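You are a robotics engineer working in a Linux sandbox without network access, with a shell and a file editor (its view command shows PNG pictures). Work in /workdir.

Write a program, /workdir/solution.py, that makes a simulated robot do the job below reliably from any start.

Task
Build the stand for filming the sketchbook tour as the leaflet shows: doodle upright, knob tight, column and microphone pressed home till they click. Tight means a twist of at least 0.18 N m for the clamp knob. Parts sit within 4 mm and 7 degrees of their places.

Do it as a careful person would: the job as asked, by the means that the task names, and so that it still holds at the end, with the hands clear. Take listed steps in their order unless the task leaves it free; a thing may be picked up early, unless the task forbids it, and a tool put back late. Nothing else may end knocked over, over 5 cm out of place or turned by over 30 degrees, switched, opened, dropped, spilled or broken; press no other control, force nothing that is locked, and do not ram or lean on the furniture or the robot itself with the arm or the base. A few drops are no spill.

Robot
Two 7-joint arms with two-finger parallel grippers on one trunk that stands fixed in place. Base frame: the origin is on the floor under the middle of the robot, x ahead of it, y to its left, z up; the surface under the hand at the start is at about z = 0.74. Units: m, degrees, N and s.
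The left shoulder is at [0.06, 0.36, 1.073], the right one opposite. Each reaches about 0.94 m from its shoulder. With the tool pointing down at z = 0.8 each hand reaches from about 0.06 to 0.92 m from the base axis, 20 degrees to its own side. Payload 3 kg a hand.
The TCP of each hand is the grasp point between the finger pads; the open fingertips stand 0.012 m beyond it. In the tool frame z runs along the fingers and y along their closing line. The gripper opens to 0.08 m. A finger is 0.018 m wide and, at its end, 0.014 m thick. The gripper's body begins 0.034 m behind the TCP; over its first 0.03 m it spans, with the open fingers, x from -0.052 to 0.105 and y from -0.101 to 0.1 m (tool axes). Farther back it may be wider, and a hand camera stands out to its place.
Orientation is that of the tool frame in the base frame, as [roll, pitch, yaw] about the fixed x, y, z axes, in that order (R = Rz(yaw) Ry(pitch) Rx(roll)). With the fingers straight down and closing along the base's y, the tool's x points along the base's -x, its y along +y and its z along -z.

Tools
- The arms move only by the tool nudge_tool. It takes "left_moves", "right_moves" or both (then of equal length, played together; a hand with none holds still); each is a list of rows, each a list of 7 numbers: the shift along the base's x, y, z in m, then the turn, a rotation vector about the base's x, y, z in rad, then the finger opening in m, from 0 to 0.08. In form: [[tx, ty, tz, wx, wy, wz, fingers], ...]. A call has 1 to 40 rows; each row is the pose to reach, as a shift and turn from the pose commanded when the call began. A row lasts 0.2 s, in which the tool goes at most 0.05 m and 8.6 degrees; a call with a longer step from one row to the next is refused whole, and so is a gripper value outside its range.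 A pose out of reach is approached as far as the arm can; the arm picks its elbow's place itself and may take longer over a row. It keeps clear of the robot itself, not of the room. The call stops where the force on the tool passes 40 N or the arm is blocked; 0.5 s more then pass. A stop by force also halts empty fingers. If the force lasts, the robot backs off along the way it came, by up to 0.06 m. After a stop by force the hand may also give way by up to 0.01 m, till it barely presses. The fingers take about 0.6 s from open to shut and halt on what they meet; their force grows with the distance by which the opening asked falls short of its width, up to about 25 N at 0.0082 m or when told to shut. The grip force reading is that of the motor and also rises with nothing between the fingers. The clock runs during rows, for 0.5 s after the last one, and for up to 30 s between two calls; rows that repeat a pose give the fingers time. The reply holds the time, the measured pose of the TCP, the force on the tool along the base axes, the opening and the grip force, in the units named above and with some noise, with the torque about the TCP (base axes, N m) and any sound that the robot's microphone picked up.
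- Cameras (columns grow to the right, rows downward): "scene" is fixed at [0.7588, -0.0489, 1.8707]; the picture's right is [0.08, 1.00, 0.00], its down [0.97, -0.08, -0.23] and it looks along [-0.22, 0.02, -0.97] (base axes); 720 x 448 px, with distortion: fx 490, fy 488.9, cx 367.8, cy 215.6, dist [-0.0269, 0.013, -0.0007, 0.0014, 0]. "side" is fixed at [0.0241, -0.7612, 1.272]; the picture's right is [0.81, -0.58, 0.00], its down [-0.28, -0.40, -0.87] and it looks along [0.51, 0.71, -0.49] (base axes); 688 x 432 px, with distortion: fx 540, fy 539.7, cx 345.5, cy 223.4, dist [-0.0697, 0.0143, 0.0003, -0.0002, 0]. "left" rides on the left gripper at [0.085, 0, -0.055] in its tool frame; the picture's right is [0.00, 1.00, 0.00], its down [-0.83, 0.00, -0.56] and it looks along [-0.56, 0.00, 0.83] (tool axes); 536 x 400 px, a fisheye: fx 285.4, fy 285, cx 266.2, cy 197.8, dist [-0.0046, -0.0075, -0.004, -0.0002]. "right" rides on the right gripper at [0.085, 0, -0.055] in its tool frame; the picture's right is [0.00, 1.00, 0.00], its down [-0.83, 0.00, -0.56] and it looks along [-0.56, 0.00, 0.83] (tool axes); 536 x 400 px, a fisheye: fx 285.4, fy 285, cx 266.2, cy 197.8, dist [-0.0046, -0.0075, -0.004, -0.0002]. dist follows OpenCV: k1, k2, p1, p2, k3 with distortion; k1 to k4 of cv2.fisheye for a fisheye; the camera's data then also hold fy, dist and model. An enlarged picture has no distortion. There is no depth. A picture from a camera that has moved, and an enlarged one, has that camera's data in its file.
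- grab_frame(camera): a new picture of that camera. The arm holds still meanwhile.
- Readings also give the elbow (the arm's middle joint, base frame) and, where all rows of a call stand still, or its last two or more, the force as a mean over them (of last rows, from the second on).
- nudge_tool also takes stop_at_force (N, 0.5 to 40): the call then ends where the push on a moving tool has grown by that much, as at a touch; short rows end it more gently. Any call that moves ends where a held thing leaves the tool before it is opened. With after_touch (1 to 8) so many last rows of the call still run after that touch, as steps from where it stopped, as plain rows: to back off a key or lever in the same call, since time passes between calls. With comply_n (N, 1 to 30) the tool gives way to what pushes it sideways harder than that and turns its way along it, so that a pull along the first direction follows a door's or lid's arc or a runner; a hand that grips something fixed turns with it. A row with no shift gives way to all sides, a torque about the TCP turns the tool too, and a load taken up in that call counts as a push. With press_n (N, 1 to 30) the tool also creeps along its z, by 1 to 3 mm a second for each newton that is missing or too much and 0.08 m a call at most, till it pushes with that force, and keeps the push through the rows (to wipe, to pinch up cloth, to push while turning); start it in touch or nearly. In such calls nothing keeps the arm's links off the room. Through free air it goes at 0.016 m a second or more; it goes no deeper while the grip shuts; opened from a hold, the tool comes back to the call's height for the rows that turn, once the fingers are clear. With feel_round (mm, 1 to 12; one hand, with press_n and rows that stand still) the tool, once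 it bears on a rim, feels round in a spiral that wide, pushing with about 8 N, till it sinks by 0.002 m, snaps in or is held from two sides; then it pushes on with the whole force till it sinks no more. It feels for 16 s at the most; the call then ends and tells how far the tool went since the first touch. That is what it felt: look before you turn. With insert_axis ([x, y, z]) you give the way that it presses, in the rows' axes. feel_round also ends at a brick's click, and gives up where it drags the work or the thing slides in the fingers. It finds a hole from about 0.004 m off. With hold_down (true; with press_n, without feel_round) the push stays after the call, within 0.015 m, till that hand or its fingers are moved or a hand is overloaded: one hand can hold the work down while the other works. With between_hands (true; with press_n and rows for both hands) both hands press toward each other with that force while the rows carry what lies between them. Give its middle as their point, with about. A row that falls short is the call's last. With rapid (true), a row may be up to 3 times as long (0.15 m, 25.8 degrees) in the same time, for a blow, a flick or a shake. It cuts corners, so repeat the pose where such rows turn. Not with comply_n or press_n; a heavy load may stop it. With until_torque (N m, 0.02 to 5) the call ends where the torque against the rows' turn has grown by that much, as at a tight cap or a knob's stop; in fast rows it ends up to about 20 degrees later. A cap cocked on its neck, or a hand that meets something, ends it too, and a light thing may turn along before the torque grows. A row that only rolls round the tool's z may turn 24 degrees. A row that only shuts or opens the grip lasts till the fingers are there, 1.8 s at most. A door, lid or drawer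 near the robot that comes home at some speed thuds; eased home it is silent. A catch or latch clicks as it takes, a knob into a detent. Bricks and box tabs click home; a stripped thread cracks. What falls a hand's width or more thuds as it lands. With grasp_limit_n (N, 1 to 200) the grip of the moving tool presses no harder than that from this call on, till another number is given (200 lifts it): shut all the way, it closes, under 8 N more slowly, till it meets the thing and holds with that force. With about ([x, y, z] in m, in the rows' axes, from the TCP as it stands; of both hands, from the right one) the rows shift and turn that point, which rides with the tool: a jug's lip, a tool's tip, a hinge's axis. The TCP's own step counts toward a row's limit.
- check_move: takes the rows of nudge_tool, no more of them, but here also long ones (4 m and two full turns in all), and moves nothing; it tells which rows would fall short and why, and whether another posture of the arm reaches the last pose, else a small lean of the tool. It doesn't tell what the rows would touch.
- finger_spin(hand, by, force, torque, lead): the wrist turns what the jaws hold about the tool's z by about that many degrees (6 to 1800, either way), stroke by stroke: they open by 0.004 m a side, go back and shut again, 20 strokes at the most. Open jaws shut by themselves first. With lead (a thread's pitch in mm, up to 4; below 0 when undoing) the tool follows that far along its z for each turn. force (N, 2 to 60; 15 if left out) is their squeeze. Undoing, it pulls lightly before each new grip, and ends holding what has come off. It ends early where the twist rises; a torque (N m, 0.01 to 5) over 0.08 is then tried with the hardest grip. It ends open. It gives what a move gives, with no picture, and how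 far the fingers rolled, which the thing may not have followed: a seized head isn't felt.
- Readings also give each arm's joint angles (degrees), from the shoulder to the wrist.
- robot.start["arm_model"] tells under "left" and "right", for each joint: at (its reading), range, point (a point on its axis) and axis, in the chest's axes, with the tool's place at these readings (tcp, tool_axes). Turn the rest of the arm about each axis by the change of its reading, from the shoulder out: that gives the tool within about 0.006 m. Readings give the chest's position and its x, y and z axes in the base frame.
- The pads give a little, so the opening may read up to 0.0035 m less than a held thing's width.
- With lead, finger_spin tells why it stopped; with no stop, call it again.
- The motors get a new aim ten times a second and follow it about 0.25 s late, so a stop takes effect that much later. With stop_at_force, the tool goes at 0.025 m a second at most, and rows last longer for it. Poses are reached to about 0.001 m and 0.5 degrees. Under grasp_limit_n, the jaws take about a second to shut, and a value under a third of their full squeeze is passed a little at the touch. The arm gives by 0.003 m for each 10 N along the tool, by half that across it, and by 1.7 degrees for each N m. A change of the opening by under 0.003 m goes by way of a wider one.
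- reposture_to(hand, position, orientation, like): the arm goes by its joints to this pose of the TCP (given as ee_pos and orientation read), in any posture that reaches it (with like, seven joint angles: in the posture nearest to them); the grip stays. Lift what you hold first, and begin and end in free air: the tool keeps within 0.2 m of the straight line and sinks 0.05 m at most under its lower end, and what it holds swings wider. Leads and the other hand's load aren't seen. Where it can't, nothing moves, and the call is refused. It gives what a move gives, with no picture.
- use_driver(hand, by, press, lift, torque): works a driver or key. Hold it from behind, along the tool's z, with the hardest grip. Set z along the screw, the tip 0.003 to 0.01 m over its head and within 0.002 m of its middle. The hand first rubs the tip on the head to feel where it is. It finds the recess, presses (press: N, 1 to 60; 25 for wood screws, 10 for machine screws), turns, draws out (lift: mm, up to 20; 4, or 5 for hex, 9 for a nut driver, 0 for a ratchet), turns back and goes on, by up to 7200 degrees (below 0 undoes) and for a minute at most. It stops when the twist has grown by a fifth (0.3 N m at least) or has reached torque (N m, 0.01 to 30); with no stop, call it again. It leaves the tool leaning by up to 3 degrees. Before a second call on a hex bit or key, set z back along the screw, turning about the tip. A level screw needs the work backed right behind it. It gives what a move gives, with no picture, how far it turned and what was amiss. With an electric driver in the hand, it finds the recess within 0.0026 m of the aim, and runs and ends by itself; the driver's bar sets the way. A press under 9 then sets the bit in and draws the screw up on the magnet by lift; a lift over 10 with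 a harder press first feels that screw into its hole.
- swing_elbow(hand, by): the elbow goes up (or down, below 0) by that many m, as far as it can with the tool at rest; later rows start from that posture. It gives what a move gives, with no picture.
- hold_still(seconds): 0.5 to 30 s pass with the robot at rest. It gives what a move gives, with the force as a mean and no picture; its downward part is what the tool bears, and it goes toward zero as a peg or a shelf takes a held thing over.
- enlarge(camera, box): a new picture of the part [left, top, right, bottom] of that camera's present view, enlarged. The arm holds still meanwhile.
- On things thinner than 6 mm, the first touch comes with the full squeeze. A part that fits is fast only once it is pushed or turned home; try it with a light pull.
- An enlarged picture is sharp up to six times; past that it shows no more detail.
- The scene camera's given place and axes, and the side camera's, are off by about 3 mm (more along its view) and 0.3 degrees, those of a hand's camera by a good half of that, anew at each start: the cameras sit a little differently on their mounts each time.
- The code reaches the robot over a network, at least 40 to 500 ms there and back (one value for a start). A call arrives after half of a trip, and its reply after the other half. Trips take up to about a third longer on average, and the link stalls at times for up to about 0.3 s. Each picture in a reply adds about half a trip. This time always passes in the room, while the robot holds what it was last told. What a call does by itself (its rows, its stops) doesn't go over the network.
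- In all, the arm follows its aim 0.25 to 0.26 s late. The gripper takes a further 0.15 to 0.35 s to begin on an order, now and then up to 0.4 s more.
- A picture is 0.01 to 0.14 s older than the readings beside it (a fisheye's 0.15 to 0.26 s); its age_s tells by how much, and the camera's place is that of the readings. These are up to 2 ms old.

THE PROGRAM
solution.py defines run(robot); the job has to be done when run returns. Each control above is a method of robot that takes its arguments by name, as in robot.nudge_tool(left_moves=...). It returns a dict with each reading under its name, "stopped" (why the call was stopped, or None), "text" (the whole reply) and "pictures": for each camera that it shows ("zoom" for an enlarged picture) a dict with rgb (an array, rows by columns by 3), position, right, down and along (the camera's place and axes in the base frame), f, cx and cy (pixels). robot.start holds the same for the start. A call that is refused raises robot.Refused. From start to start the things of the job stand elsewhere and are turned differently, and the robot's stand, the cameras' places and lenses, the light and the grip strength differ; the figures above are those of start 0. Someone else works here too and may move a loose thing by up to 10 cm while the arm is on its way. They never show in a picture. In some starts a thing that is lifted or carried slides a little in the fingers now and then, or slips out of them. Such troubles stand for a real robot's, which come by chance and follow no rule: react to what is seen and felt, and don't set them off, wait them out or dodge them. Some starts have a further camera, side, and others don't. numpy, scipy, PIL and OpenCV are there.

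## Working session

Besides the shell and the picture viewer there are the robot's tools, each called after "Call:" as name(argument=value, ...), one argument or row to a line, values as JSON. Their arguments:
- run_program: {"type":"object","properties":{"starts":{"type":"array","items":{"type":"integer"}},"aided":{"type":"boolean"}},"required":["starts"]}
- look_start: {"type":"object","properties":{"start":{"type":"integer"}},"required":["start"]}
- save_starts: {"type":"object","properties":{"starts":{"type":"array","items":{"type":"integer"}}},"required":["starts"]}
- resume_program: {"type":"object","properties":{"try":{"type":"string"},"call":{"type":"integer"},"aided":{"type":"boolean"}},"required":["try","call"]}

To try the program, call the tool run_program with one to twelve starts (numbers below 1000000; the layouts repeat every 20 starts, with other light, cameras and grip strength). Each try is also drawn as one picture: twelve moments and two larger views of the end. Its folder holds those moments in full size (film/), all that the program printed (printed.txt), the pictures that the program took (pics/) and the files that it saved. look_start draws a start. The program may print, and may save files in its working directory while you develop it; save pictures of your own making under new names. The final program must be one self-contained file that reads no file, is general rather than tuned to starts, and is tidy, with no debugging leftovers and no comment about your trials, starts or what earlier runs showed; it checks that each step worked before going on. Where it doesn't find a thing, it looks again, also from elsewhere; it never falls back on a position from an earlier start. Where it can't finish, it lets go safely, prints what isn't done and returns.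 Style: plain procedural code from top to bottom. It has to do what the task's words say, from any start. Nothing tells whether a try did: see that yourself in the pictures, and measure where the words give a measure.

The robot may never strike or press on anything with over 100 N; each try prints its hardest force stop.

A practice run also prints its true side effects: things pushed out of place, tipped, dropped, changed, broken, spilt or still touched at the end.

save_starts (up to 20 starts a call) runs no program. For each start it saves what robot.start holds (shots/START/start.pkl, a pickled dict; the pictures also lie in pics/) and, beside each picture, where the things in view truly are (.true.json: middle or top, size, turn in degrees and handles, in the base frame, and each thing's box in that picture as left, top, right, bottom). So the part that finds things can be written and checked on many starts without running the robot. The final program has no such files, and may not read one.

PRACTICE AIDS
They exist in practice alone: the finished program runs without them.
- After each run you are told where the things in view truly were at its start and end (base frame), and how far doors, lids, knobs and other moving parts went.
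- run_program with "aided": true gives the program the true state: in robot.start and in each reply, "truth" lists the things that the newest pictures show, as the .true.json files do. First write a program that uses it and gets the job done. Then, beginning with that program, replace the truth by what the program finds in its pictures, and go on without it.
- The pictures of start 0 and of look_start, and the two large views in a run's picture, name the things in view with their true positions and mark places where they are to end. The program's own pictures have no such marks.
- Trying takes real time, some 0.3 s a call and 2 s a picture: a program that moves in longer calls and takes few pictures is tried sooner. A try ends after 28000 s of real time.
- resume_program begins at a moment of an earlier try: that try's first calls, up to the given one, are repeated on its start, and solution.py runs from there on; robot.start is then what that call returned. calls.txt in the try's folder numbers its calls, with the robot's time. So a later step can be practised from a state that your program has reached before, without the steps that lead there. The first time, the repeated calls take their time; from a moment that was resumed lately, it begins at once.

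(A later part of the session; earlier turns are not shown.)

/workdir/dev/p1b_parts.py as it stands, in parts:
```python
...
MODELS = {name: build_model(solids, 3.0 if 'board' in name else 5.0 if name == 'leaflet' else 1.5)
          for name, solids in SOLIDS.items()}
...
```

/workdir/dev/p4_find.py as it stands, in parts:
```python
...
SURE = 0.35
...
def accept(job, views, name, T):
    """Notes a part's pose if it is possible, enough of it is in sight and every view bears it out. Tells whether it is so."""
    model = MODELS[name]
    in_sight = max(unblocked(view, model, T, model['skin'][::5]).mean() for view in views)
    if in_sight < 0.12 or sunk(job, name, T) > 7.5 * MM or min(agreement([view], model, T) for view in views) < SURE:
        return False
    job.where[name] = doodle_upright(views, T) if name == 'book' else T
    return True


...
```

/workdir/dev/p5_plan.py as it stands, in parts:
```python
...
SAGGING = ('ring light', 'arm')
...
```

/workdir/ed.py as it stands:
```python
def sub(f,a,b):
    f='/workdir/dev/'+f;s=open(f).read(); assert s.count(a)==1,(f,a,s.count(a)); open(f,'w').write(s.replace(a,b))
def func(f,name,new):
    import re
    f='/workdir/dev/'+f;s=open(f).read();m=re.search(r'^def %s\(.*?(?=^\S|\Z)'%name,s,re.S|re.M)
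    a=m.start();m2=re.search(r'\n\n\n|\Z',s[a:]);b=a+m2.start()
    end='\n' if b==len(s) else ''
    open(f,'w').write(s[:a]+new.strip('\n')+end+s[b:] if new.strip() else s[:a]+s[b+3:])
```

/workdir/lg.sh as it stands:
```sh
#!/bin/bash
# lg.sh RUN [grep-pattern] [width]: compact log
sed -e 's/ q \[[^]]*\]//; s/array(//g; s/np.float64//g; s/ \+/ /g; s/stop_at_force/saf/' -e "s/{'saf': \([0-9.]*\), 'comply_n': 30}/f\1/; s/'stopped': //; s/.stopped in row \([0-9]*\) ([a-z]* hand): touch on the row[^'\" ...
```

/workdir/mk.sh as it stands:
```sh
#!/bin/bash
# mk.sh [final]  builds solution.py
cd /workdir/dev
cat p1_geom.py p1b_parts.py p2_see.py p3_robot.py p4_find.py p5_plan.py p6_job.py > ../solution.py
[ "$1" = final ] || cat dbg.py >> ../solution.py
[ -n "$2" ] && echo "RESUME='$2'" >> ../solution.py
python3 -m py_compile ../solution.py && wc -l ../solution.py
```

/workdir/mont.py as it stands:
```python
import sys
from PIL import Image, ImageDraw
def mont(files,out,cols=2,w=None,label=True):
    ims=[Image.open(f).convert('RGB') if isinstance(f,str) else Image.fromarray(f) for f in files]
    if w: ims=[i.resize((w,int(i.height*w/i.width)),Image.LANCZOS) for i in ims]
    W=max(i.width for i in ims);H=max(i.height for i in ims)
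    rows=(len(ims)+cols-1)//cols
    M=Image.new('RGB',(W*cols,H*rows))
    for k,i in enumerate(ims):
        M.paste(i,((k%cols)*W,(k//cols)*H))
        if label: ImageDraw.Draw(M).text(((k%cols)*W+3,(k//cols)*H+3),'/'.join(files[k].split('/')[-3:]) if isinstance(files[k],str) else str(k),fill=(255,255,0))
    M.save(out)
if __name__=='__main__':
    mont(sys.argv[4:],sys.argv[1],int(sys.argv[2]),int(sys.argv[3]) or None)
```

```bash
cd /workdir && cat dev/p6_job.py
```

```text
# ---------------------------------------------------------------- picking up

def replan(job, plan):
    """The plan brought up to date with what has been seen since; None if it no longer makes sense."""
    goals = [seat(job, plan.name) if plan.onto_stand else plan.goal]
    fresh = plan_move(job, plan.name, goals, plan.onto_stand, plan)
    if fresh and fresh.cost < plan.cost + 4:
        if plan.onto_stand or alike(plan.name, fresh.start, plan.start, 15 * MM, 8):
            return fresh
    return None


def side_look(job, plan):
    """A view of a part from beside the way that the hand will take to it."""
    start = tool(job, plan.hand)[:3, 3]
    beside = [plan.pick @ pose((x, y, -z)) for z in (0.11, 0.15) for x, y in [(0, 0.08), (0, -0.08), (0.06, 0), (-0.05, 0)]]
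    beside[:2] = sorted(beside[:2], key=lambda T: np.linalg.norm(T[:3, 3] - start))
    view = view_from(job, plan.hand, beside + [backed(plan.pick, 0.11)],
                     outline_points(plan.name, job.where[plan.name], 45 * MM))
    if view is None:
        job.shunned.append(sign_of(plan.hand, plan.pick))
        raise Setback('there is no room to look at the %s' % plan.name)
    return view


def approach(job, plan):
    """Takes the hand close over a part, measuring it from two sides. Gives the final plan, or None if a new one is due."""
    name, hand = plan.name, plan.hand
    views = [side_look(job, plan)]
    for _ in range(3):
        if not recognise(job, views, name):
            raise Setback('the %s is not where it was' % name)
        if len(views) == 1:
            refresh_neighbours(job, views[0], name)
        plan = replan(job, plan)
        if plan is None:
            if len(views) == 1 and not look_closer(job, name):
                raise Setback('the %s is not where it was' % name)
            return None
        job.opening[hand] = plan.opening
        if len(views) > 1 and arrived(job, hand, backed(plan.pick, HOVER), 12 * MM, 10):
            return plan
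        travel(job, hand, backed(plan.pick, HOVER), [plan.pick])
        views.append(hand_view(job, hand, outline_points(name, job.where[name], 10 * MM)))
    return None


def pick_up(job, plan):
    """Shuts the fingers on a part that the hand is close over, and sees whether it lines up with them or stays as it lay."""
    name, hand = plan.name, plan.hand
    set_fingers(job, hand, plan.opening)
    settle(job, hand, backed(plan.pick, HOVER - 0.025))
    if feel(job, hand, plan.pick) and not arrived(job, hand, plan.pick, 2 * MM, 2):
        job.shunned.append(sign_of(hand, plan.pick))
        raise Setback('the fingers met something on their way to the %s' % name)
    view = hand_view(job, hand, outline_points(name, job.where[name], 6 * MM))
    score, lay = best_fit([view], name, [job.where[name]], (2, 2, 1, 1, 1, 3), FINE)
    if score < 0.8 * SURE:
        raise Setback('the %s is no longer between the fingers' % name)
    set_fingers(job, hand, 0)
    if abs(job.readings[hand + '_opening'] - plan.width + MM) > 3.5 * MM:
        job.shunned.append(sign_of(hand, plan.pick))
        raise Setback('the fingers did not close on the %s' % name)
    now = tool(job, hand)
    off = inverse(now) @ plan.pick
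    plan.grip = pose(off[:3, 3] * [1, 0, 1], np.degrees(turn_between(np.eye(4), off)) * [0, 1, 0]) @ plan.grip
    job.held = plan
    del job.where[name]
    view, score, found = measure_grip(job, (1, 0.6, 0.3, 0.5, 1, 0.5))
    if degrees_between(found, nearest_twin(name, lay, found)) > 2:
        askew_score, askew = best_fit([view], name, [nearest_twin(name, lay, found)], (1, 2, 0.5, 3, 1, 3), FINE, now[:3, :3])
        if askew_score > score + 0.08:
            score, found = askew_score, askew
    if score > SURE:
        plan.grip = inverse(now) @ found


def depth_in_seat(job):
    """How far the held part has gone into or onto what it is to sit on; None if it is not over its place."""
    name = job.held.name
    if SEATS[name][0] in job.fitted:
        x, y, z = (inverse(seat(job, name)) @ tool(job, job.held.hand) @ job.held.grip)[:3, 3]
        if np.hypot(x, y) < 8 * MM:
            return SEATS[name][2] * MM - z
    return None


def lift(job, rise):
    """Raises the held part straight up, and at least clear of its place if it is there."""
    hand, depth = job.held.hand, depth_in_seat(job)
    if depth is not None:
        rise = max(rise, depth + 15 * MM)
    if rise > MM and feel(job, hand, shifted(tool(job, hand), rise * UP), 12):
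        name = job.held.name
        let_go(job)
        raise Setback('the %s does not come free' % name)


# ---------------------------------------------------------------- putting down

def bring(job, goal, height):
    """The tool pose that holds the part so high over a pose."""
    return shifted(goal, height * UP) @ inverse(job.held.grip)


def height_over(job, goal):
    return (tool(job, job.held.hand) @ job.held.grip)[2, 3] - goal[2, 3]


def let_go(job):
    """Opens the fingers a little and draws them back."""
    held, job.held = job.held, None
    job.where[held.name] = tool(job, held.hand) @ held.grip
    set_fingers(job, held.hand, min(WIDE, held.width + 7 * MM))
    if feel(job, held.hand, backed(tool(job, held.hand), 0.04)):
        raise Setback('the fingers caught on the %s' % held.name)


def hover_over(job, goal, height):
    """Carries the held part to so high over a pose. Tells whether it is then seen to be there."""
    for _ in range(3):
        travel(job, job.held.hand, bring(job, goal, height), [bring(job, goal, job.held.fall)])
        if check_grip(job) and arrived(job, job.held.hand, bring(job, goal, height), 8 * MM, 5):
            return True
    return False


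def put_down(job, goal):
    """Sets the held part down on the table or a board."""
    hover_over(job, goal, 0.05)
    if not feel(job, job.held.hand, bring(job, goal, 0.02), 4):
        feel(job, job.held.hand, bring(job, goal, -8 * MM), 3, 2 * MM)
    let_go(job)


def let_sink(job, plan, landing):
    """Draws the open hand back and up from a part that was let go on its edge and may lean on it."""
    job.where[plan.name] = landing
    set_fingers(job, plan.hand, WIDE)
    go_round(job, plan.hand, shifted(backed(tool(job, plan.hand), 0.03), 0.08 * UP))


def put_aside(job):
    """Sets the held part down on a free spot that suits the grip it is in, or else just as it is held."""
    held = job.held
    as_held = tuple(np.degrees(turn_between(np.eye(4), tool(job, held.hand) @ held.grip)))
    for turn in turns_to_rest_in(held.name) + [as_held]:
        goals = [T for place in free_places(job, held.name, turn, 0, HANDS[held.hand]) for T in twins(held.name, place)]
        for fall in (0, 3 * MM, 8 * MM, 20 * MM) if goals else ():
            places, near = shifted(np.array(goals), fall * UP) @ inverse(held.grip), surroundings(job, held.name, goals)
            best = cheapest(strain(job, held.hand, places),
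                            lambda k: rate_place(job, held.hand, places[k], held.width, *near, 0.03), 22)[1]
            if best is not None:
                return put_down(job, shifted(goals[best], fall * UP))
    raise Setback('there is no room to put the %s down' % held.name)


# ---------------------------------------------------------------- fitting

CLICKING = ('column', 'microphone')
FASTENED = CLICKING + ('knob',)
TIGHT = 0.3
PITCH = 1.0
PLAY = {'book': 1.2, 'rest': 1.8, 'knob': 1.8, 'microphone': 1.8}


def refit_parent(job, hand, name):
    """Measures what a part is to sit on, with the hand that brings it; where that is hidden, the base.

    A view that grazes the table cannot tell farther from higher, and is believed only across its line of sight."""
    parent, _, entry = SEATS[name]
    reach = max(0.04, MODELS[name]['radius']) if parent != 'base' else 0.09
    looks = [(parent, carry(seat(job, name), entry * MM * UP + reach * AROUND), SURE),
             ('base', outline_points('base', job.where['base']), 0.25)]
    for thing, points, enough in looks:
        view, start = hand_view(job, hand, points), job.where[thing]
        sight = unit(points.mean(0) - view['T'][:3, 3])
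        grazing = max(0, 1 - 2 * sight[2] ** 2)
        axes = pose(turn=(0, 0, np.degrees(np.arctan2(sight[1], sight[0]))))[:3, :3]
        rest = 0.15 + 2 * grazing, 0.02, 0.02
        score, T = best_fit([view], thing, [start], (0.4 - 0.35 * grazing, 0.4, *rest, 0.02), FINE, axes)
        moved_score, moved = best_fit([view], thing, [start], (4 * (1.01 - grazing) ** 3, 4, *rest, 2), axes=axes)
        if moved_score > max(score + 0.08, 0.42):
            score, T = moved_score, moved
        if score > enough:
            T[2, 3] = start[2, 3]
            if thing == 'column':
                T = shifted(start, T[:3, 3] - start[:3, 3])
            if thing in ('base', 'column') or distance(start, T) > 2.5 * MM:
                return move_stand(job, T @ inverse(start) @ job.where['base'])
            job.where[thing] = T
            return
    raise Setback('the stand is not where it was')


def press(job, force, rows, **options):
    """Pushes the held part straight down with a force."""
    hand = job.held.hand
    play(job, hand, [tool(job, hand)] * rows, press_n=force, insert_axis=[0, 0, -1], **options)


def clicked(job):
    return job.held.name in CLICKING and ('snap' in job.sounds or 'click' in job.sounds)


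def lower(job, goal, until):
    """Lowers the held part by touch while it yields. Tells whether it got down to a height, or clicked."""
    hand = job.held.hand
    for _ in range(5):
        before = height_over(job, goal)
        feel(job, hand, shifted(tool(job, hand), (job.held.fall - before - 2 * MM) * UP), 7, 4 * MM if before > 0.04 else 2 * MM)
        if height_over(job, goal) < until or clicked(job):
            return True
        if before - height_over(job, goal) < 0.5 * MM:
            break
    return False


def slip_in(job, goal, until):
    """Lowers the held part into its place. Where it meets a rim, it is lifted a little and tried to each side."""
    name, hand = job.held.name, job.held.hand
    step = PLAY.get(name, 2.5) * MM
    offsets = [far * step * np.array([np.cos(a), np.sin(a), 0])
               for far, first in [(1, 0), (1.8, 30)] for a in np.radians(first + np.array([0, 180, 60, 240, 120, 300]))]
    for offset in offsets + [np.zeros(3)]:
        if lower(job, goal, until):
            return True
        height = height_over(job, goal)
        if height < (SEATS[name][2] - 16) * MM:
            break
        feel(job, hand, shifted(tool(job, hand), 2.5 * MM * UP), 12)
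        feel(job, hand, bring(job, shifted(goal, offset), height + 2.5 * MM))
    press(job, 10, 10, feel_round=2)
    return height_over(job, goal) < until or lower(job, goal, until)


def click_home(job, goal, force):
    """Presses the held part down. Tells whether it clicked, or else bears a hard press just at its depth."""
    if not slip_in(job, goal, 4.5 * MM):
        return False
    for push in (force, 30):
        press(job, push, 8)
        if clicked(job) or abs(height_over(job, goal)) > 1.5 * MM:
            return clicked(job)
    return True


def screw_tight(job, goal):
    """Sets the knob on the thread and turns it until the twist is well over what counts as tight.

    A knob that binds while it still stands high is taken off again."""
    if not slip_in(job, goal, 8.7 * MM):
        return False
    hand = job.held.hand
    for _ in range(5):
        reply = call(job, 'finger_spin', hand=hand, by=1440, force=20, torque=TIGHT, lead=PITCH)
        if 'torque asked for' in str(reply['stopped']):
            if height_over(job, goal) < 4.5 * MM:
                return True
            call(job, 'finger_spin', hand=hand, by=-1440, force=40, lead=-PITCH)
            break
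    let_go(job)
    raise Setback('the knob does not come tight')


def in_place(job, name):
    """Whether a part is on its seat; the ring light and the arm sag on the column until they are clamped."""
    T, goal = job.where[name], seat(job, name)
    off = nearest_twin(name, T, goal)[:3, 3] - goal[:3, 3]
    angle = degrees_between(T, goal) if name == 'book' else misfit(name, T, goal)[1]
    if name in SLEEVES:
        return np.linalg.norm(off[:2]) < 5 * MM and abs(off[2]) < 4 * MM and angle < 13
    return np.linalg.norm(off) < 3.5 * MM and angle < 5.5


def sits_well(job, hand, name):
    """Whether a part that was let go is seen in its place. It is noted where it is."""
    goal, released = seat(job, name), job.where[name]
    points = outline_points(name, goal, 10 * MM)
    starts = [goal @ pose((0, 0, 0.2 * MM * sag), (0, -sag, 0)) for sag in ((0, 2.5, 5, 8) if name in SAGGING else (0,))]
    views = [hand_view(job, hand, points)]
    score, job.where[name] = best_fit(views, name, starts, (2, 2, 2, 2, 2, 5), FINE)
    if score < 0.5 or not in_place(job, name):
        views += views_round(job, hand, points, 0.17, [(-50, 0), (50, 0)])
        score, job.where[name] = best_fit(views, name, starts + [released, shifted(goal, 6 * MM * UP)], (4, 4, 4, 6, 6, 8))
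    if score > SURE and not in_place(job, name):
        measure_stand(job, hand)
    return score > SURE and in_place(job, name)


def note_fitted(job, name):
    """Counts a part as one with the stand. Tightening the knob straightens what sagged."""
    job.fitted.append(name)
    for part in job.fitted[1:]:
        if part not in SAGGING or 'knob' in job.fitted:
            job.where[part] = seat(job, part)


def go_home(job, goal, attempt):
    """Takes the held part the last bit of its way. Tells whether it got there."""
    name, job.sounds = job.held.name, ''
    if name in CLICKING:
        return click_home(job, goal, 15 + 7 * attempt)
    if name == 'knob':
        return screw_tight(job, goal)
    return slip_in(job, goal, job.held.fall + (6 if name in SLEEVES else 2 + attempt) * MM)


def put_in_place(job):
    """Carries the held part to its place, gets it home, lets go and checks it."""
    name, hand = job.held.name, job.held.hand
    entry = SEATS[name][2] * MM
    started = name in FASTENED and (depth_in_seat(job) or 0) > 2 * MM
    for attempt in range(3):
        if attempt or not started:
            lift(job, 0 if attempt else LIFT)
            if not hover_over(job, seat(job, name), entry + 15 * MM):
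                raise Setback('the %s has shifted too far in the fingers' % name)
            refit_parent(job, hand, name)
            settle(job, hand, bring(job, seat(job, name), entry + 4 * MM))
        if go_home(job, seat(job, name), attempt):
            break
    else:
        raise Setback('the %s does not go home' % name)
    fast = name == 'knob' or clicked(job)
    let_go(job)
    if not fast and not sits_well(job, hand, name):
        job.last_seen[name] = middle_of(name, seat(job, name))
        raise Setback('the %s does not sit in its place' % name)
    note_fitted(job, name)
    if name == 'knob':
        park(job, hand)


def move_part(job, plan):
    """Takes a part where a plan says, unless a closer look calls for a new plan."""
    if plan.onto_stand and plan.name == 'column':
        measure_stand(job, plan.hand)
    landing, plan = plan.landing, approach(job, plan)
    if plan:
        pick_up(job, plan)
        if plan.onto_stand:
            return put_in_place(job)
        lift(job, LIFT)
        put_down(job, plan.goal)
        job.cleared.append(plan.name)
        if landing is not None:
            let_sink(job, plan, landing)


def free_hands(job):
    """Puts down what is held and draws the fingers back from whatever they are near."""
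    if job.held:
        lift(job, 0)
        put_aside(job)
    for hand in HANDS:
        if hand not in job.parked:
            if job.opening[hand] == 0:
                set_fingers(job, hand, min(WIDE, job.readings[hand + '_opening'] + 8 * MM))
            if hand_gap(job, tool(job, hand), WIDE, obstacles(job)) < 20 * MM:
                feel(job, hand, backed(tool(job, hand), 0.06), 8)


def fit_part(job, name):
    """Gets one part into its place, taking stock and starting afresh after each setback.

    Where a setback comes again, the tool poses of that plan count for less from then on."""
    doubtful, setbacks = name if name in job.last_seen or name not in job.where else None, []
    for _ in range(20):
        plan = None
        try:
            if doubtful:
                free_hands(job)
                take_stock(job)
                if not find_again(job, doubtful):
                    raise Setback('the %s is nowhere to be seen' % doubtful)
                doubtful = None
            if name not in FASTENED and in_place(job, name):
                return note_fitted(job, name)
            plan = plan_next(job, name)
            move_part(job, plan)
        except Setback as setback:
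            print('Setback:', setback)
            doubtful = doubtful or (plan.name if plan else name)
            if plan and str(setback) in setbacks:
                job.shunned += [sign_of(plan.hand, T) for T in (plan.pick, plan.place)]
            setbacks.append(str(setback))
        if name in job.fitted:
            return
        if job.lost.count(doubtful) > 1:
            break
    raise Setback('the %s could not be fitted' % name)


# ---------------------------------------------------------------- the job

def begin(job):
    """Takes both hands out of the scene camera's way and finds the things."""
    for _ in range(5):
        try:
            for hand in HANDS:
                if hand not in job.parked:
                    move(job, hand, shifted(tool(job, hand), (-0.05, 0, 1.1 - tool(job, hand)[2, 3])))
                    park(job, hand)
            return survey(job)
        except Setback as setback:
            print('Setback:', setback)
    raise Setback('the things on the table are not to be made out')


def look_over(job):
    """Looks at the finished stand from two sides. Parts that are not seen in their places count as not fitted."""
    hand = nearer_hand(job.where['base'][:3, 3])
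    measure_stand(job, hand)
    points = np.concatenate([outline_points(name, job.where[name]) for name in PARTS])
    views = list(views_round(job, hand, points, 0.26, [(-70, 15), (70, 15)]))
    for name in ('battery', 'book', 'microphone', 'camera'):
        model, goal = MODELS[name], seat(job, name)
        if any(unblocked(view, model, goal, model['skin']).mean() > 0.15 for view in views):
            score, job.where[name] = best_fit(views, name, [goal], (1.5, 1.5, 1.5, 1.5, 1.5, 3), FINE)
            if score < 0.2 or not in_place(job, name):
                job.fitted.remove(name)
                job.last_seen[name] = middle_of(name, goal)


def build(job):
    """Fits all parts in the leaflet's order, and once more any that the last look does not find in place."""
    for inspected in (False, True):
        for name in PARTS:
            if name not in job.fitted:
                fit_part(job, name)
        if not inspected:
            look_over(job)


def withdraw(job):
    """Sets down whatever is held and takes both hands clear."""
    for _ in range(3):
        try:
            free_hands(job)
            for hand in HANDS:
                park(job, hand)
            return
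        except Setback as setback:
            print('Setback:', setback)


def run(robot):
    job = SimpleNamespace(robot=robot, readings=dict(robot.start), sounds='', table=0.74, table_top=None, where={},
                          last_seen={}, fitted=['base'], cleared=[], held=None, clutter=np.zeros((0, 3)), parked=set(),
                          shunned=[], lost=[], arms={hand: read_arm(robot.start, hand) for hand in HANDS},
                          opening={hand: WIDE for hand in HANDS}, gain={hand: np.ones(3) for hand in HANDS},
                          mount={camera: np.eye(4) for camera in ('left', 'right', 'scene')})
    try:
        begin(job)
        build(job)
    except Setback as setback:
        print('Giving up:', setback)
    withdraw(job)
    missing = [name for name in PARTS if name not in job.fitted]
    print('Not fitted: ' + ', '.join(missing) if missing else 'The stand is built.')
```

```bash
cd /workdir && ./lg.sh 030_start86 'ring|SETB' 220 | sed -n 1,70p | cut -c1-220; ls runs/030_start86/v | tail -30
```

```text
sight ring light scene [('0.70', [0.46, 0.285, 0.755], 1.0), ('0.34', [0.397, 0.284, 0.753], 1.0)]
plan ring light None
plan ring light ('left', 'ASIDE', 'cost 12.9', 'tcp', [-32.5, 0. , 15.]), 'pick', [-1., 1., 31.]), 'place', [-45., -55., -55.]), 'fall', (0.0))
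##### SPOIL ring light True
fit recognise ring light v [118] x4 score 0.59 moved [0.6 -0.99 -0.65] [0.11 0.03 0.21] err [0.4 -0.4 0.6]
fit recognise ring light v [118] x4 score 0.59 moved [0.64 -1.23 -1.17] [0.03 -0.26 -0.03] err [0.5 -0.6 0.1]
plan ring light ('left', 'ASIDE', 'cost 13.8', 'tcp', [-32.5, 0. , 15.]), 'pick', [-1., 1., 30.]), 'place', [-45., -55., -55.]), 'fall', (0.0))
fit recognise ring light v [118, 121] x4 score 0.63 moved [-0.02 0.01 0.26] [0.21 0.04 -0.07] err [0.4 -0.4 0.9]
fit recognise ring light v [118, 121] x4 score 0.63 moved [-0.01 -0.01 0.23] [0.21 0.05 -0.06] err [0.4 -0.4 0.8]
plan ring light ('left', 'ASIDE', 'cost 12.8', 'tcp', [-32.5, 0. , 15.]), 'pick', [-1., 1., 30.]), 'place', [-45., -55., -55.]), 'fall', (0.0))
fit pick_up ring light v [125] x1 score 0.73 moved [0.13 0.25 0.41] [-0.06 -0.01 -0.13] err [0.6 -0.1 1.3]
fit measure_grip ring light v [127] x1 score 0.74 moved [0.13 -0.36 -0.43] [0.25 0.17 -0.06] err [0.5 -0.4 1.3]
fit measure_grip ring light v [131] x1 score 0.20 moved [0.25 0.28 0.4] [-0.01 0.19 -0.04] err [-0.7 0.7 -0.6]
fit check_grip ring light v [131] x1 score 0.20 moved [-0.31 0.29 0.61] [0.04 -0.23 -0.04] err [-0.7 0.8 -0.9]
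fit check_grip ring light v [131] x1 score 0.12 moved [-0.02 0.14 2.04] [0.18 -4. 0.07] err [-6.1 5.9 -4.7]
fit check_grip ring light v [131] x1 score 0.10 moved [-0.02 0.09 0.13] [0.18 0.75 0.14] err [3.6 -3.7 3.4]
fit check_grip ring light v [131] x1 score 0.20 moved [-0.3 0.29 -4.37] [0.04 -0.26 -0.04] err [-0.7 0.8 -0.9]
fit check_grip ring light v [131] x1 score 0.12 moved [0. 0.15 -2.86] [0.16 -3.47 0.06] err [-6.1 5.9 -4.8]
fit check_grip ring light v [131] x1 score 0.10 moved [-0. 0.12 -4.2] [0.16 0.39 0.11] err [3.6 -3.7 2.7]
fit check_grip ring light v [131] x1 score 0.20 moved [-0.47 0.26 0.54] [0.09 -0.13 -0.18] err [-0.6 0.6 -0.8]
fit check_grip ring light v [131] x1 score 0.12 moved [1.58 -0.21 2.8] [0.27 -2.23 0.91] err [-7.5 6.8 -5.5]
fit check_grip ring light v [131] x1 score 0.15 moved [-2.19 -0.03 -1.46] [0.09 3.02 0.67] err [5. -5.4 5.]
fit check_grip ring light v [131] x1 score 0.13 moved [-1.12 -0.19 4.23] [-0.15 -7.94 -0.25] err [-4.8 4.1 -4.5]
fit check_grip ring light v [131] x1 score 0.12 moved [0.01 0.1 5.22] [-0.13 0.45 -0.43] err [-10.4 10.1 -7.9]
fit check_grip ring light v [131] x1 score 0.09 moved [2.24 0.06 -0.99] [0.08 -0.06 -0.29] err [-2.3 2.1 4.5]
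fit check_grip ring light v [131] x1 score 0.20 moved [5.5 0.26 0.53] [0.06 -0.13 -0.15] err [-0.6 0.6 -0.8]
fit check_grip ring light v [131] x1 score 0.20 moved [-1.62 0.25 -1.85] [0.11 -12.08 -0.28] err [-0.6 0.6 -0.8]
fit check_grip ring light v [131] x1 score 0.16 moved [2.89 -0.03 -1.85] [0.2 3.65 0.39] err [5.7 -6. 5.4]
fit check_grip ring light v [131] x1 score 0.20 moved [-0.45 0.26 -9.41] [0.11 -0.2 -0.21] err [-0.7 0.7 -0.9]
fit check_grip ring light v [131] x1 score 0.13 moved [4.39 -0. -5.45] [0.59 0.04 -0.34] err [-9.4 8.9 -7.2]
fit check_grip ring light v [131] x1 score 0.20 moved [6.03 0.26 -5.59] [0.04 11.76 -0.12] err [-0.6 0.6 -0.9]
fit measure_grip ring light v [134] x1 score 0.20 moved [0.24 0.72 0.48] [-0.06 0.27 -0.02] err [-0.9 0.5 -0.7]
fit check_grip ring light v [134] x1 score 0.20 moved [-0.41 0.76 0.71] [-0.01 -0.33 -0.11] err [-0.9 0.6 -1.1]
fit check_grip ring light v [134] x1 score 0.11 moved [-0.03 0.39 2.17] [0.28 -3.89 0.07] err [-6.5 5.6 -4.9]
fit check_grip ring light v [134] x1 score 0.10 moved [-0.03 0.32 0.29] [0.19 0.58 0.13] err [3.1 -4.1 3.2]
fit check_grip ring light v [134] x1 score 0.20 moved [-0.4 0.76 -4.27] [-0.01 -0.35 -0.11] err [-0.9 0.6 -1.1]
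fit check_grip ring light v [134] x1 score 0.12 moved [0. 0.39 -2.7] [0.28 -3.22 0.08] err [-6.5 5.7 -5.]
fit check_grip ring light v [134] x1 score 0.10 moved [-0.02 0.3 -4.12] [0.23 0.36 0.14] err [3.1 -4.1 2.6]
fit check_grip ring light v [134] x1 score 0.20 moved [-0.61 0.71 0.62] [0.25 -0.16 -0.58] err [-0.8 0.4 -1.]
fit check_grip ring light v [134] x1 score 0.12 moved [1.03 -0.13 2.64] [0.19 -2.67 2.38] err [-7.6 6. -5.4]
fit check_grip ring light v [134] x1 score 0.15 moved [-2.32 0.24 -1.36] [0.3 2.96 0.5] err [4.7 -5.8 4.8]
fit check_grip ring light v [134] x1 score 0.13 moved [-1.17 0.11 4.37] [0.32 -8.12 -1.03] err [-5.1 3.8 -4.7]
fit check_grip ring light v [134] x1 score 0.09 moved [-0.3 -0.17 5.08] [0.29 -2.04 3.05] err [-11. 9.3 -7.8]
fit check_grip ring light v [134] x1 score 0.09 moved [0.38 0.24 -1.93] [1.11 1.59 -0.94] err [-1.5 0.4 5.4]
fit check_grip ring light v [134] x1 score 0.20 moved [5.36 0.71 0.61] [0.21 -0.17 -0.54] err [-0.8 0.4 -1.]
fit check_grip ring light v [134] x1 score 0.20 moved [-2.35 0.72 -2.1] [0.38 -11.26 -0.9] err [-0.4 -0. -0.7]
fit check_grip ring light v [134] x1 score 0.15 moved [2.78 0.25 -1.78] [0.24 3.66 0.51] err [5.3 -6.4 5.2]
fit check_grip ring light v [134] x1 score 0.20 moved [-0.6 0.7 -9.33] [0.24 -0.23 -0.58] err [-0.8 0.4 -1.]
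fit check_grip ring light v [134] x1 score 0.13 moved [4.21 0.04 -5.52] [0.98 1.11 -0.83] err [-9.7 8.4 -7.2]
fit check_grip ring light v [134] x1 score 0.20 moved [5.88 0.71 -5.5] [0.22 11.72 -0.46] err [-0.8 0.4 -1.]
fit measure_grip ring light v [137] x1 score 0.19 moved [0.26 0.67 0.48] [-0.02 0.35 -0.06] err [-0.9 0.5 -0.6]
fit check_grip ring light v [137] x1 score 0.20 moved [-0.4 0.7 0.81] [0.03 -0.36 -0.09] err [-0.9 0.6 -1.1]
fit check_grip ring light v [137] x1 score 0.12 moved [-0.02 0.35 2.27] [0.3 -3.91 0.09] err [-6.5 5.6 -4.9]
fit check_grip ring light v [137] x1 score 0.10 moved [-0.03 0.3 0.37] [0.21 0.55 0.14] err [3.1 -4.1 3.2]
fit check_grip ring light v [137] x1 score 0.20 moved [-0.4 0.7 -4.17] [0.03 -0.38 -0.09] err [-0.9 0.6 -1.1]
fit check_grip ring light v [137] x1 score 0.12 moved [-0.01 0.36 -2.56] [0.3 -3.04 0.1] err [-6.5 5.6 -5.1]
fit check_grip ring light v [137] x1 score 0.10 moved [-0.02 0.27 -4.14] [0.23 0.41 0.14] err [3.1 -4.1 2.7]
fit check_grip ring light v [137] x1 score 0.20 moved [-0.62 0.67 0.71] [0.25 -0.17 -0.44] err [-0.8 0.4 -1.]
fit check_grip ring light v [137] x1 score 0.12 moved [1.21 -0.14 2.78] [0.48 -2.43 1.47] err [-7.7 6.2 -5.4]
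fit check_grip ring light v [137] x1 score 0.16 moved [-2.34 0.21 -1.36] [0.26 3.06 0.62] err [4.7 -5.8 4.9]
fit check_grip ring light v [137] x1 score 0.13 moved [-2.17 0.11 3.62] [0.2 -6.65 -0.87] err [-4.3 3.1 -3.9]
fit check_grip ring light v [137] x1 score 0.08 moved [0.17 0. 5.54] [1.01 -1.53 -0.57] err [-11.1 9.8 -8.2]
fit check_grip ring light v [137] x1 score 0.09 moved [0.39 0.19 -1.84] [1.03 1.6 -0.62] err [-1.5 0.4 5.4]
fit check_grip ring light v [137] x1 score 0.20 moved [5.35 0.67 0.7] [0.22 -0.17 -0.39] err [-0.8 0.4 -1.]
fit check_grip ring light v [137] x1 score 0.20 moved [-2.36 0.68 -2.01] [0.39 -11.26 -0.75] err [-0.4 -0. -0.6]
fit check_grip ring light v [137] x1 score 0.16 moved [2.78 0.2 -1.67] [0.28 3.64 0.57] err [5.3 -6.4 5.2]
fit check_grip ring light v [137] x1 score 0.20 moved [-0.61 0.66 -9.24] [0.25 -0.24 -0.45] err [-0.8 0.4 -1.]
fit check_grip ring light v [137] x1 score 0.13 moved [4.15 0.05 -5.45] [0.97 1.07 -0.79] err [-9.7 8.4 -7.2]
fit check_grip ring light v [137] x1 score 0.20 moved [5.87 0.67 -5.41] [0.21 11.71 -0.33] err [-0.8 0.4 -1.]
fit recognise ring light v [147, 150] x4 score 0.02 moved [0.05 -2.15 0.64] [0.26 0.4 2.03] err [28.1 -28.2 0.7]
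396_scene.jpg
396_scene.pkl
399.pkl
402.pkl
402_recognise_ringlight.fit
402_recognise_ringlight.jpg
405.pkl
405_recognise_ringlight.fit
405_recognise_ringlight.jpg
408.pkl
408_recognise_ringlight.fit
408_recognise_ringlight.jpg
420_scene.jpg
420_scene.pkl
423.pkl
426.pkl
426_recognise_ringlight.fit
426_recognise_ringlight.jpg
429.pkl
429_recognise_ringlight.fit
429_recognise_ringlight.jpg
441_scene.jpg
441_scene.pkl
444.pkl
447.pkl
447_recognise_ringlight.fit
447_recognise_ringlight.jpg
450.pkl
450_recognise_ringlight.fit
450_recognise_ringlight.jpg
```

```bash
cd /workdir && python3 mont.py /tmp/m.png 3 520 runs/030_start86/v/402_recognise_ringlight.jpg runs/030_start86/v/405_recognise_ringlight.jpg runs/030_start86/v/408_recognise_ringlight.jpg; ls runs/030_start88/v | grep jpg | tail -8; grep -n "ring" dev/p1b_parts.py; sed -n '/^def agreement/,/^def /p' dev/p2_see.py
```

```text
456_recognise_arm.jpg
467_scene.jpg
473_recognise_arm.jpg
476_recognise_arm.jpg
488_scene.jpg
494_recognise_arm.jpg
497_recognise_arm.jpg
500_recognise_arm.jpg
22:    _, rings = block(colour, 1.5, half_width, 0, height)
23:    rings[..., 0] += foot * MM + rings[..., 2] * (top - foot) / height
24:    return colour, rings
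54:    'ring light': [sleeve('black', 22), block('black', 19, 7.8, 0, 11.3, -32),
105:PERIOD = {'base': 360, 'battery': 180, 'rest': 180, 'book': 180, 'column': 90, 'long spacer': 90, 'ring light': 360,
111:           'long spacer': [(90, 0, 0)], 'ring light': [(179.9, 0, 6.5)], 'short spacer': [(90, 0, 0)],
def agreement(views, model, T, slack=0.6 * MM):
    """How well the views bear out this pose, from 0 to 1: by its colours, and by its edges in all directions."""
    edge_sum = edge_total = colour_sum = colour_total = 0.0
    for view in views:
        index, outline = visible_edges(view, model, T)
        points, colours, shares = visible_skin(view, model, T)
        if len(index) < 8 or len(points) < 4:
            continue
        pixels, normals, share = edge_pixels(view, model, T, index)
        scale = view['f'] / ((carry(T, model['middle']) - view['T'][:3, 3]) @ view['T'][:3, 2])
        tolerance = max(1.2, slack * scale)
        signs = outline * polarity(view, model, T, index, pixels, normals)
        offset, strength = nearest_edges(view, pixels, normals, 2 * tolerance, signs)
        weight = share / scale * np.where(outline, 1, 0.5)
        support = strength ** 2 / (strength ** 2 + 0.07 ** 2) * np.exp(-0.5 * (offset / tolerance) ** 2)
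        found, wanted = (np.linalg.det((normals.T * w) @ normals) for w in (weight * support, weight))
        edge_sum += weight.sum() * np.sqrt(max(found, 0) / (wanted + 1e-3 * weight.sum() ** 2))
        edge_total += weight.sum()
        tone = tones(sample(view['rgb'], project(view, points)))
        for colour in set(colours):
            mine = colours == colour
            weight = shares[mine] / np.sqrt(shares[mine].sum())
            colour_sum += weight @ likeness(tone[mine], colour, view['leeway'])
            colour_total += weight.sum()
    return edge_sum / edge_total * colour_sum / colour_total if edge_total else 0.0


def fit(views, model, start, spread, reaches=(5, 4, 3, 2, 1.5, 1, 0.7, 0.5), axes=np.eye(3)):
```

View /tmp/m.png

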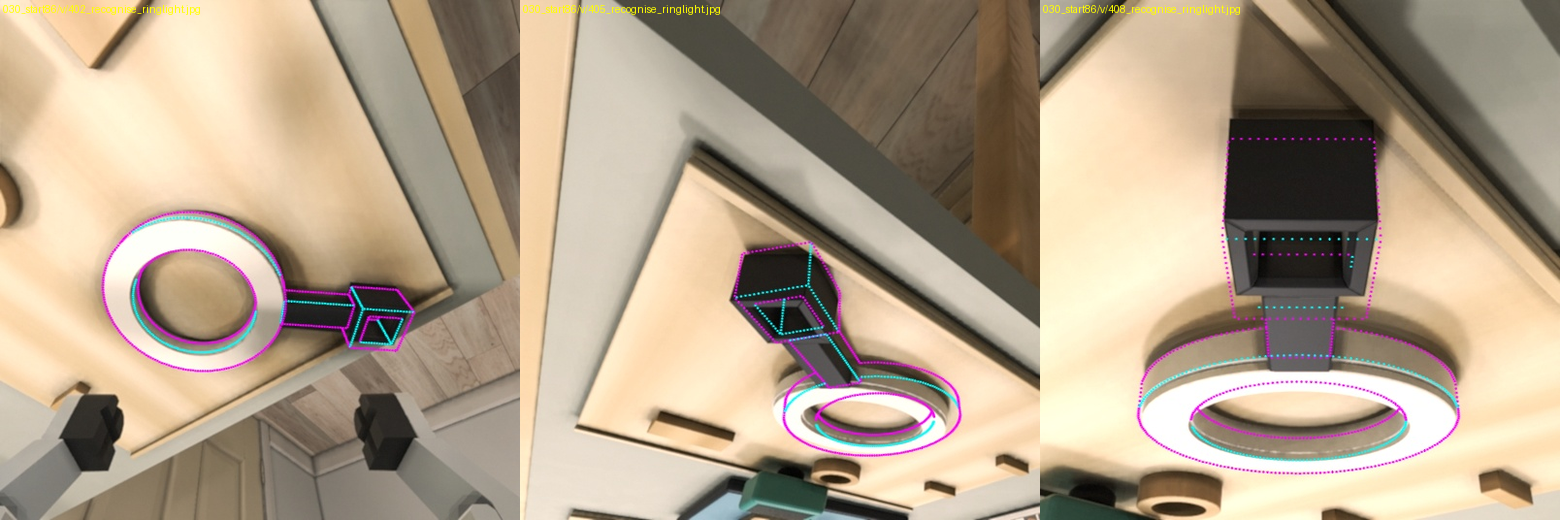

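```bash
cd /workdir && PYTHONPATH=. python3 - <<'E'
from ed import *
sub('dev/p4_find.py', '''    """Notes a part's pose if it is possible, enough of it is in sight and every view bears it out. Tells whether it is so."""
    model = MODELS[name]
''', '''    """Notes a part's pose if it is possible, enough of it is in sight and every view bears it out. Tells whether it is so.

    Undersides are modelled only roughly, so less is asked of a part that lies upside down."""
    model, least = MODELS[name], 0.8 * SURE if name in SAGGING and T[2, 2] < -0.5 else SURE
''')
sub('dev/p4_find.py', "for view in views) < SURE:\n        return False", "for view in views) < least:\n        return False")
E
grep -n "SAGGING =" dev/*.py; sed -n '/^def accept/,/^def recognise/p' dev/p4_find.py; cat /tmp/sp.sh; cat dev/spoil.py; ls runs/030_start86/*.pkl runs/030_start88/*.pkl
```

```text
dev/p5_plan.py:20:SAGGING = ('ring light', 'arm')
def accept(job, views, name, T):
    """Notes a part's pose if it is possible, enough of it is in sight and every view bears it out. Tells whether it is so."""
    model = MODELS[name]
    in_sight = max(unblocked(view, model, T, model['skin'][::5]).mean() for view in views)
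    if in_sight < 0.12 or sunk(job, name, T) > 7.5 * MM or min(agreement([view], model, T) for view in views) < SURE:
        return False
    job.where[name] = doodle_upright(views, T) if name == 'book' else T
    return True


def recognise(job, views, name):
cd /workdir; ./mk.sh; cat dev/spoil.py >> solution.py; echo "SPOIL=$1" >> solution.py


_build = build
SPOILS = {'battery': [[((90, 0, 0), (-22, 0, 0))]], 'rest': [[((180, 0, 0), (-70, 0, 0))]], 'book': [[((180, 0, 0), (-76, 0, 0)), ((180, 0, 0), (76, 0, 0))]],
          'ring light': [[((179.9, 0, 6.5), (0, 58, 0)), ((179.9, 0, 6.5), (0, 68, 0))]], 'arm': [[((179.8, 0, 8.6), (0, 58, 0)), ((179.8, 0, 8.6), (0, 68, 0))]],
          'knob': [[((90, 0, 0), (-10, 0, 0))], [((180, 0, 0), (-35, 0, 0))]]}
def plan_spoil(job, name, options):
    corners = MODELS[name]['faces'].reshape(-1, 3)
    for gap, (turn, tilt) in product((0, 0.015, 0.035), options):
        tilted = pose(turn=turn) @ pose(turn=tilt)
        edge = corners[np.argmin(carry(tilted, corners)[:, 2])]
        hinge = pose(edge) @ pose(turn=tilt) @ pose(-edge)
        goals = [shifted(T @ hinge, gap * UP) for side in (1, -1) for T in free_places(job, name, turn, 0.2, side)]
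        plan = plan_move(job, name, goals, False) if goals else None
        if plan:
            plan.landing = shifted(plan.goal, -gap * UP) @ inverse(hinge)
            return plan
def build(job):
    for name in SPOIL[int(os.getcwd().split('start')[-1]) % len(SPOIL)]:
        if name[0] == '-':
            name = name[1:]
            for _ in range(3):
                if name not in job.cleared:
                    try: move_part(job, plan_aside(imagined(job, {k: job.where[k] @ pose((2, 0, 0)) for k in ()}), name, (0, 0, 0), 0.4))
                    except Setback as s: print('spoil setback', s); free_hands(job); take_stock(job); find_again(job, name)
            print('moved', name, middle_of(name, job.where[name])); continue
        for options in SPOILS[name]:
            for _ in range(4):
                try:
                    plan = plan_spoil(job, name, options) or (_ == 0 and plan_aside(job, name, (0, 0, 0), 0.22))
                    log('##### SPOIL', name, bool(plan))
                    if not plan: break
                    before = job.where[name][2, 2]
                    move_part(job, plan)
                    if abs(job.where[name][2, 2] - before) > 0.3:
                        ok = look_closer(job, name) or find_again(job, name)
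                        print('spoiled', name, ok, name in job.where and round(job.where[name][2, 2], 2)); break
                except Setback as s:
                    print('spoil setback', s); free_hands(job); take_stock(job); find_again(job, name)
        job.last_seen[name] = middle_of(name, job.where[name])
    job.cleared.clear()
    _build(job)
runs/030_start86/state_162_battery.pkl
runs/030_start86/state_177_heldbattery.pkl
runs/030_start86/state_187_rest.pkl
runs/030_start86/state_233_setback.pkl
runs/030_start86/state_264_heldrest.pkl
runs/030_start86/state_267_setback.pkl
runs/030_start86/state_285_book.pkl
runs/030_start86/state_297_heldbook.pkl
runs/030_start86/state_307_column.pkl
runs/030_start86/state_328_heldcolumn.pkl
runs/030_start86/state_338_longspacer.pkl
runs/030_start86/state_353_heldlongspacer.pkl
runs/030_start86/state_363_ringlight.pkl
runs/030_start86/state_384_setback.pkl
runs/030_start86/state_408_setback.pkl
runs/030_start86/state_429_setback.pkl
runs/030_start86/state_450_setback.pkl
runs/030_start88/state_167_battery.pkl
runs/030_start88/state_220_heldbattery.pkl
runs/030_start88/state_231_rest.pkl
runs/030_start88/state_243_heldrest.pkl
runs/030_start88/state_254_book.pkl
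runs/030_start88/state_268_heldbook.pkl
runs/030_start88/state_278_column.pkl
runs/030_start88/state_300_heldcolumn.pkl
runs/030_start88/state_311_longspacer.pkl
runs/030_start88/state_327_heldlongspacer.pkl
runs/030_start88/state_339_ringlight.pkl
runs/030_start88/state_374_heldringlight.pkl
runs/030_start88/state_391_shortspacer.pkl
runs/030_start88/state_405_heldshortspacer.pkl
runs/030_start88/state_416_arm.pkl
runs/030_start88/state_436_setback.pkl
runs/030_start88/state_456_setback.pkl
runs/030_start88/state_476_setback.pkl
runs/030_start88/state_500_setback.pklTraceback (most recent call last):
  File "<stdin>", line 2, in <module>
  File "/workdir/ed.py", line 2, in sub
    f='/workdir/dev/'+f;s=open(f).read(); assert s.count(a)==1,(f,a,s.count(a)); open(f,'w').write(s.replace(a,b))
                          ~~~~^^^
FileNotFoundError: [Errno 2] No such file or directory: '/workdir/dev/dev/p4_find.py'
```

```bash
cd /workdir && PYTHONPATH=. python3 - <<'E'
from ed import *
sub('p4_find.py', '''    """Notes a part's pose if it is possible, enough of it is in sight and every view bears it out. Tells whether it is so."""
    model = MODELS[name]
''', '''    """Notes a part's pose if it is possible, enough of it is in sight and every view bears it out. Tells whether it is so.

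    The undersides of the ring light and the arm are modelled only roughly, so less is asked of them upside down."""
    model, least = MODELS[name], 0.8 * SURE if name in SAGGING and T[2, 2] < -0.5 else SURE
''')
sub('p4_find.py', "for view in views) < SURE:\n        return False", "for view in views) < least:\n        return False")
E
sed -n '/^def accept/,/^def recognise/p' dev/p4_find.py; ./mk.sh dev /workdir/runs/030_start86/state_363_ringlight.pkl
```

```text
def accept(job, views, name, T):
    """Notes a part's pose if it is possible, enough of it is in sight and every view bears it out. Tells whether it is so.

    The undersides of the ring light and the arm are modelled only roughly, so less is asked of them upside down."""
    model, least = MODELS[name], 0.8 * SURE if name in SAGGING and T[2, 2] < -0.5 else SURE
    in_sight = max(unblocked(view, model, T, model['skin'][::5]).mean() for view in views)
    if in_sight < 0.12 or sunk(job, name, T) > 7.5 * MM or min(agreement([view], model, T) for view in views) < least:
        return False
    job.where[name] = doodle_upright(views, T) if name == 'book' else T
    return True


def recognise(job, views, name):
2465 ../solution.py
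```

Call:
resume_program(
  try="030_start86",
  call=363,
  aided=true,
)

```text
start 86: the program ran to its end; ended at 1326 s after 250 calls; force stops 0; side effects: none; picture: runs/031_start86/film.png
truly, at the start (base frame, m): long spacer middle [0.349, -0.086, 0.77], turned 141.0 degrees; ring light middle [0.461, 0.283, 0.757], turned -92.0 degrees; short spacer middle [0.779, -0.393, 0.758], turned 8.0 degrees; camera arm middle [0.629, -0.313, 0.757], turned -146.0 degrees; small camera middle [0.489, 0.116, 0.765], turned -178.0 degrees; battery pack middle [0.377, 0.007, 0.75], turned 106.0 degrees; book rest middle [0.459, -0.252, 0.756], turned -167.0 degrees; open doodle book middle [0.41, -0.395, 0.758], turned -90.0 degrees; square column middle [0.606, 0.228, 0.763], turned -118.0 degrees; clamp knob middle [0.452, -0.512, 0.749], turned -122.0 degrees; microphone middle [0.677, -0.182, 0.761], turned -56.0 degrees; stand parts board middle [0.496, 0.224, 0.749], turned -92.0 degrees; stand parts board middle [0.51, -0.325, 0.747], turned -90.0 degrees; filming stand base middle [0.56, -0.05, 0.762], turned -90.0 degrees; filming stand leaflet middle [0.829, 0.032, 0.873], turned -90.0 degrees
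truly, at the end (base frame, m): long spacer middle [0.63, -0.05, 0.818], turned -180.0 degrees; ring light middle [0.561, -0.05, 0.859], turned -90.0 degrees; short spacer middle [0.63, -0.05, 0.888], turned 90.0 degrees; camera arm middle [0.574, -0.05, 0.916], turned -90.0 degrees; small camera middle [0.531, -0.051, 0.917], turned -89.0 degrees; battery pack middle [0.616, -0.112, 0.766], turned 90.0 degrees; book rest middle [0.53, -0.05, 0.766], turned -90.0 degrees; open doodle book middle [0.53, -0.049, 0.776], turned -90.0 degrees; square column middle [0.63, -0.05, 0.847], turned -90.0 degrees; clamp knob middle [0.63, -0.05, 0.936], turned -106.0 degrees; microphone middle [0.582, -0.05, 0.936], turned -32.0 degrees
Setback: the ring light is not where it was
The stand is built.
```

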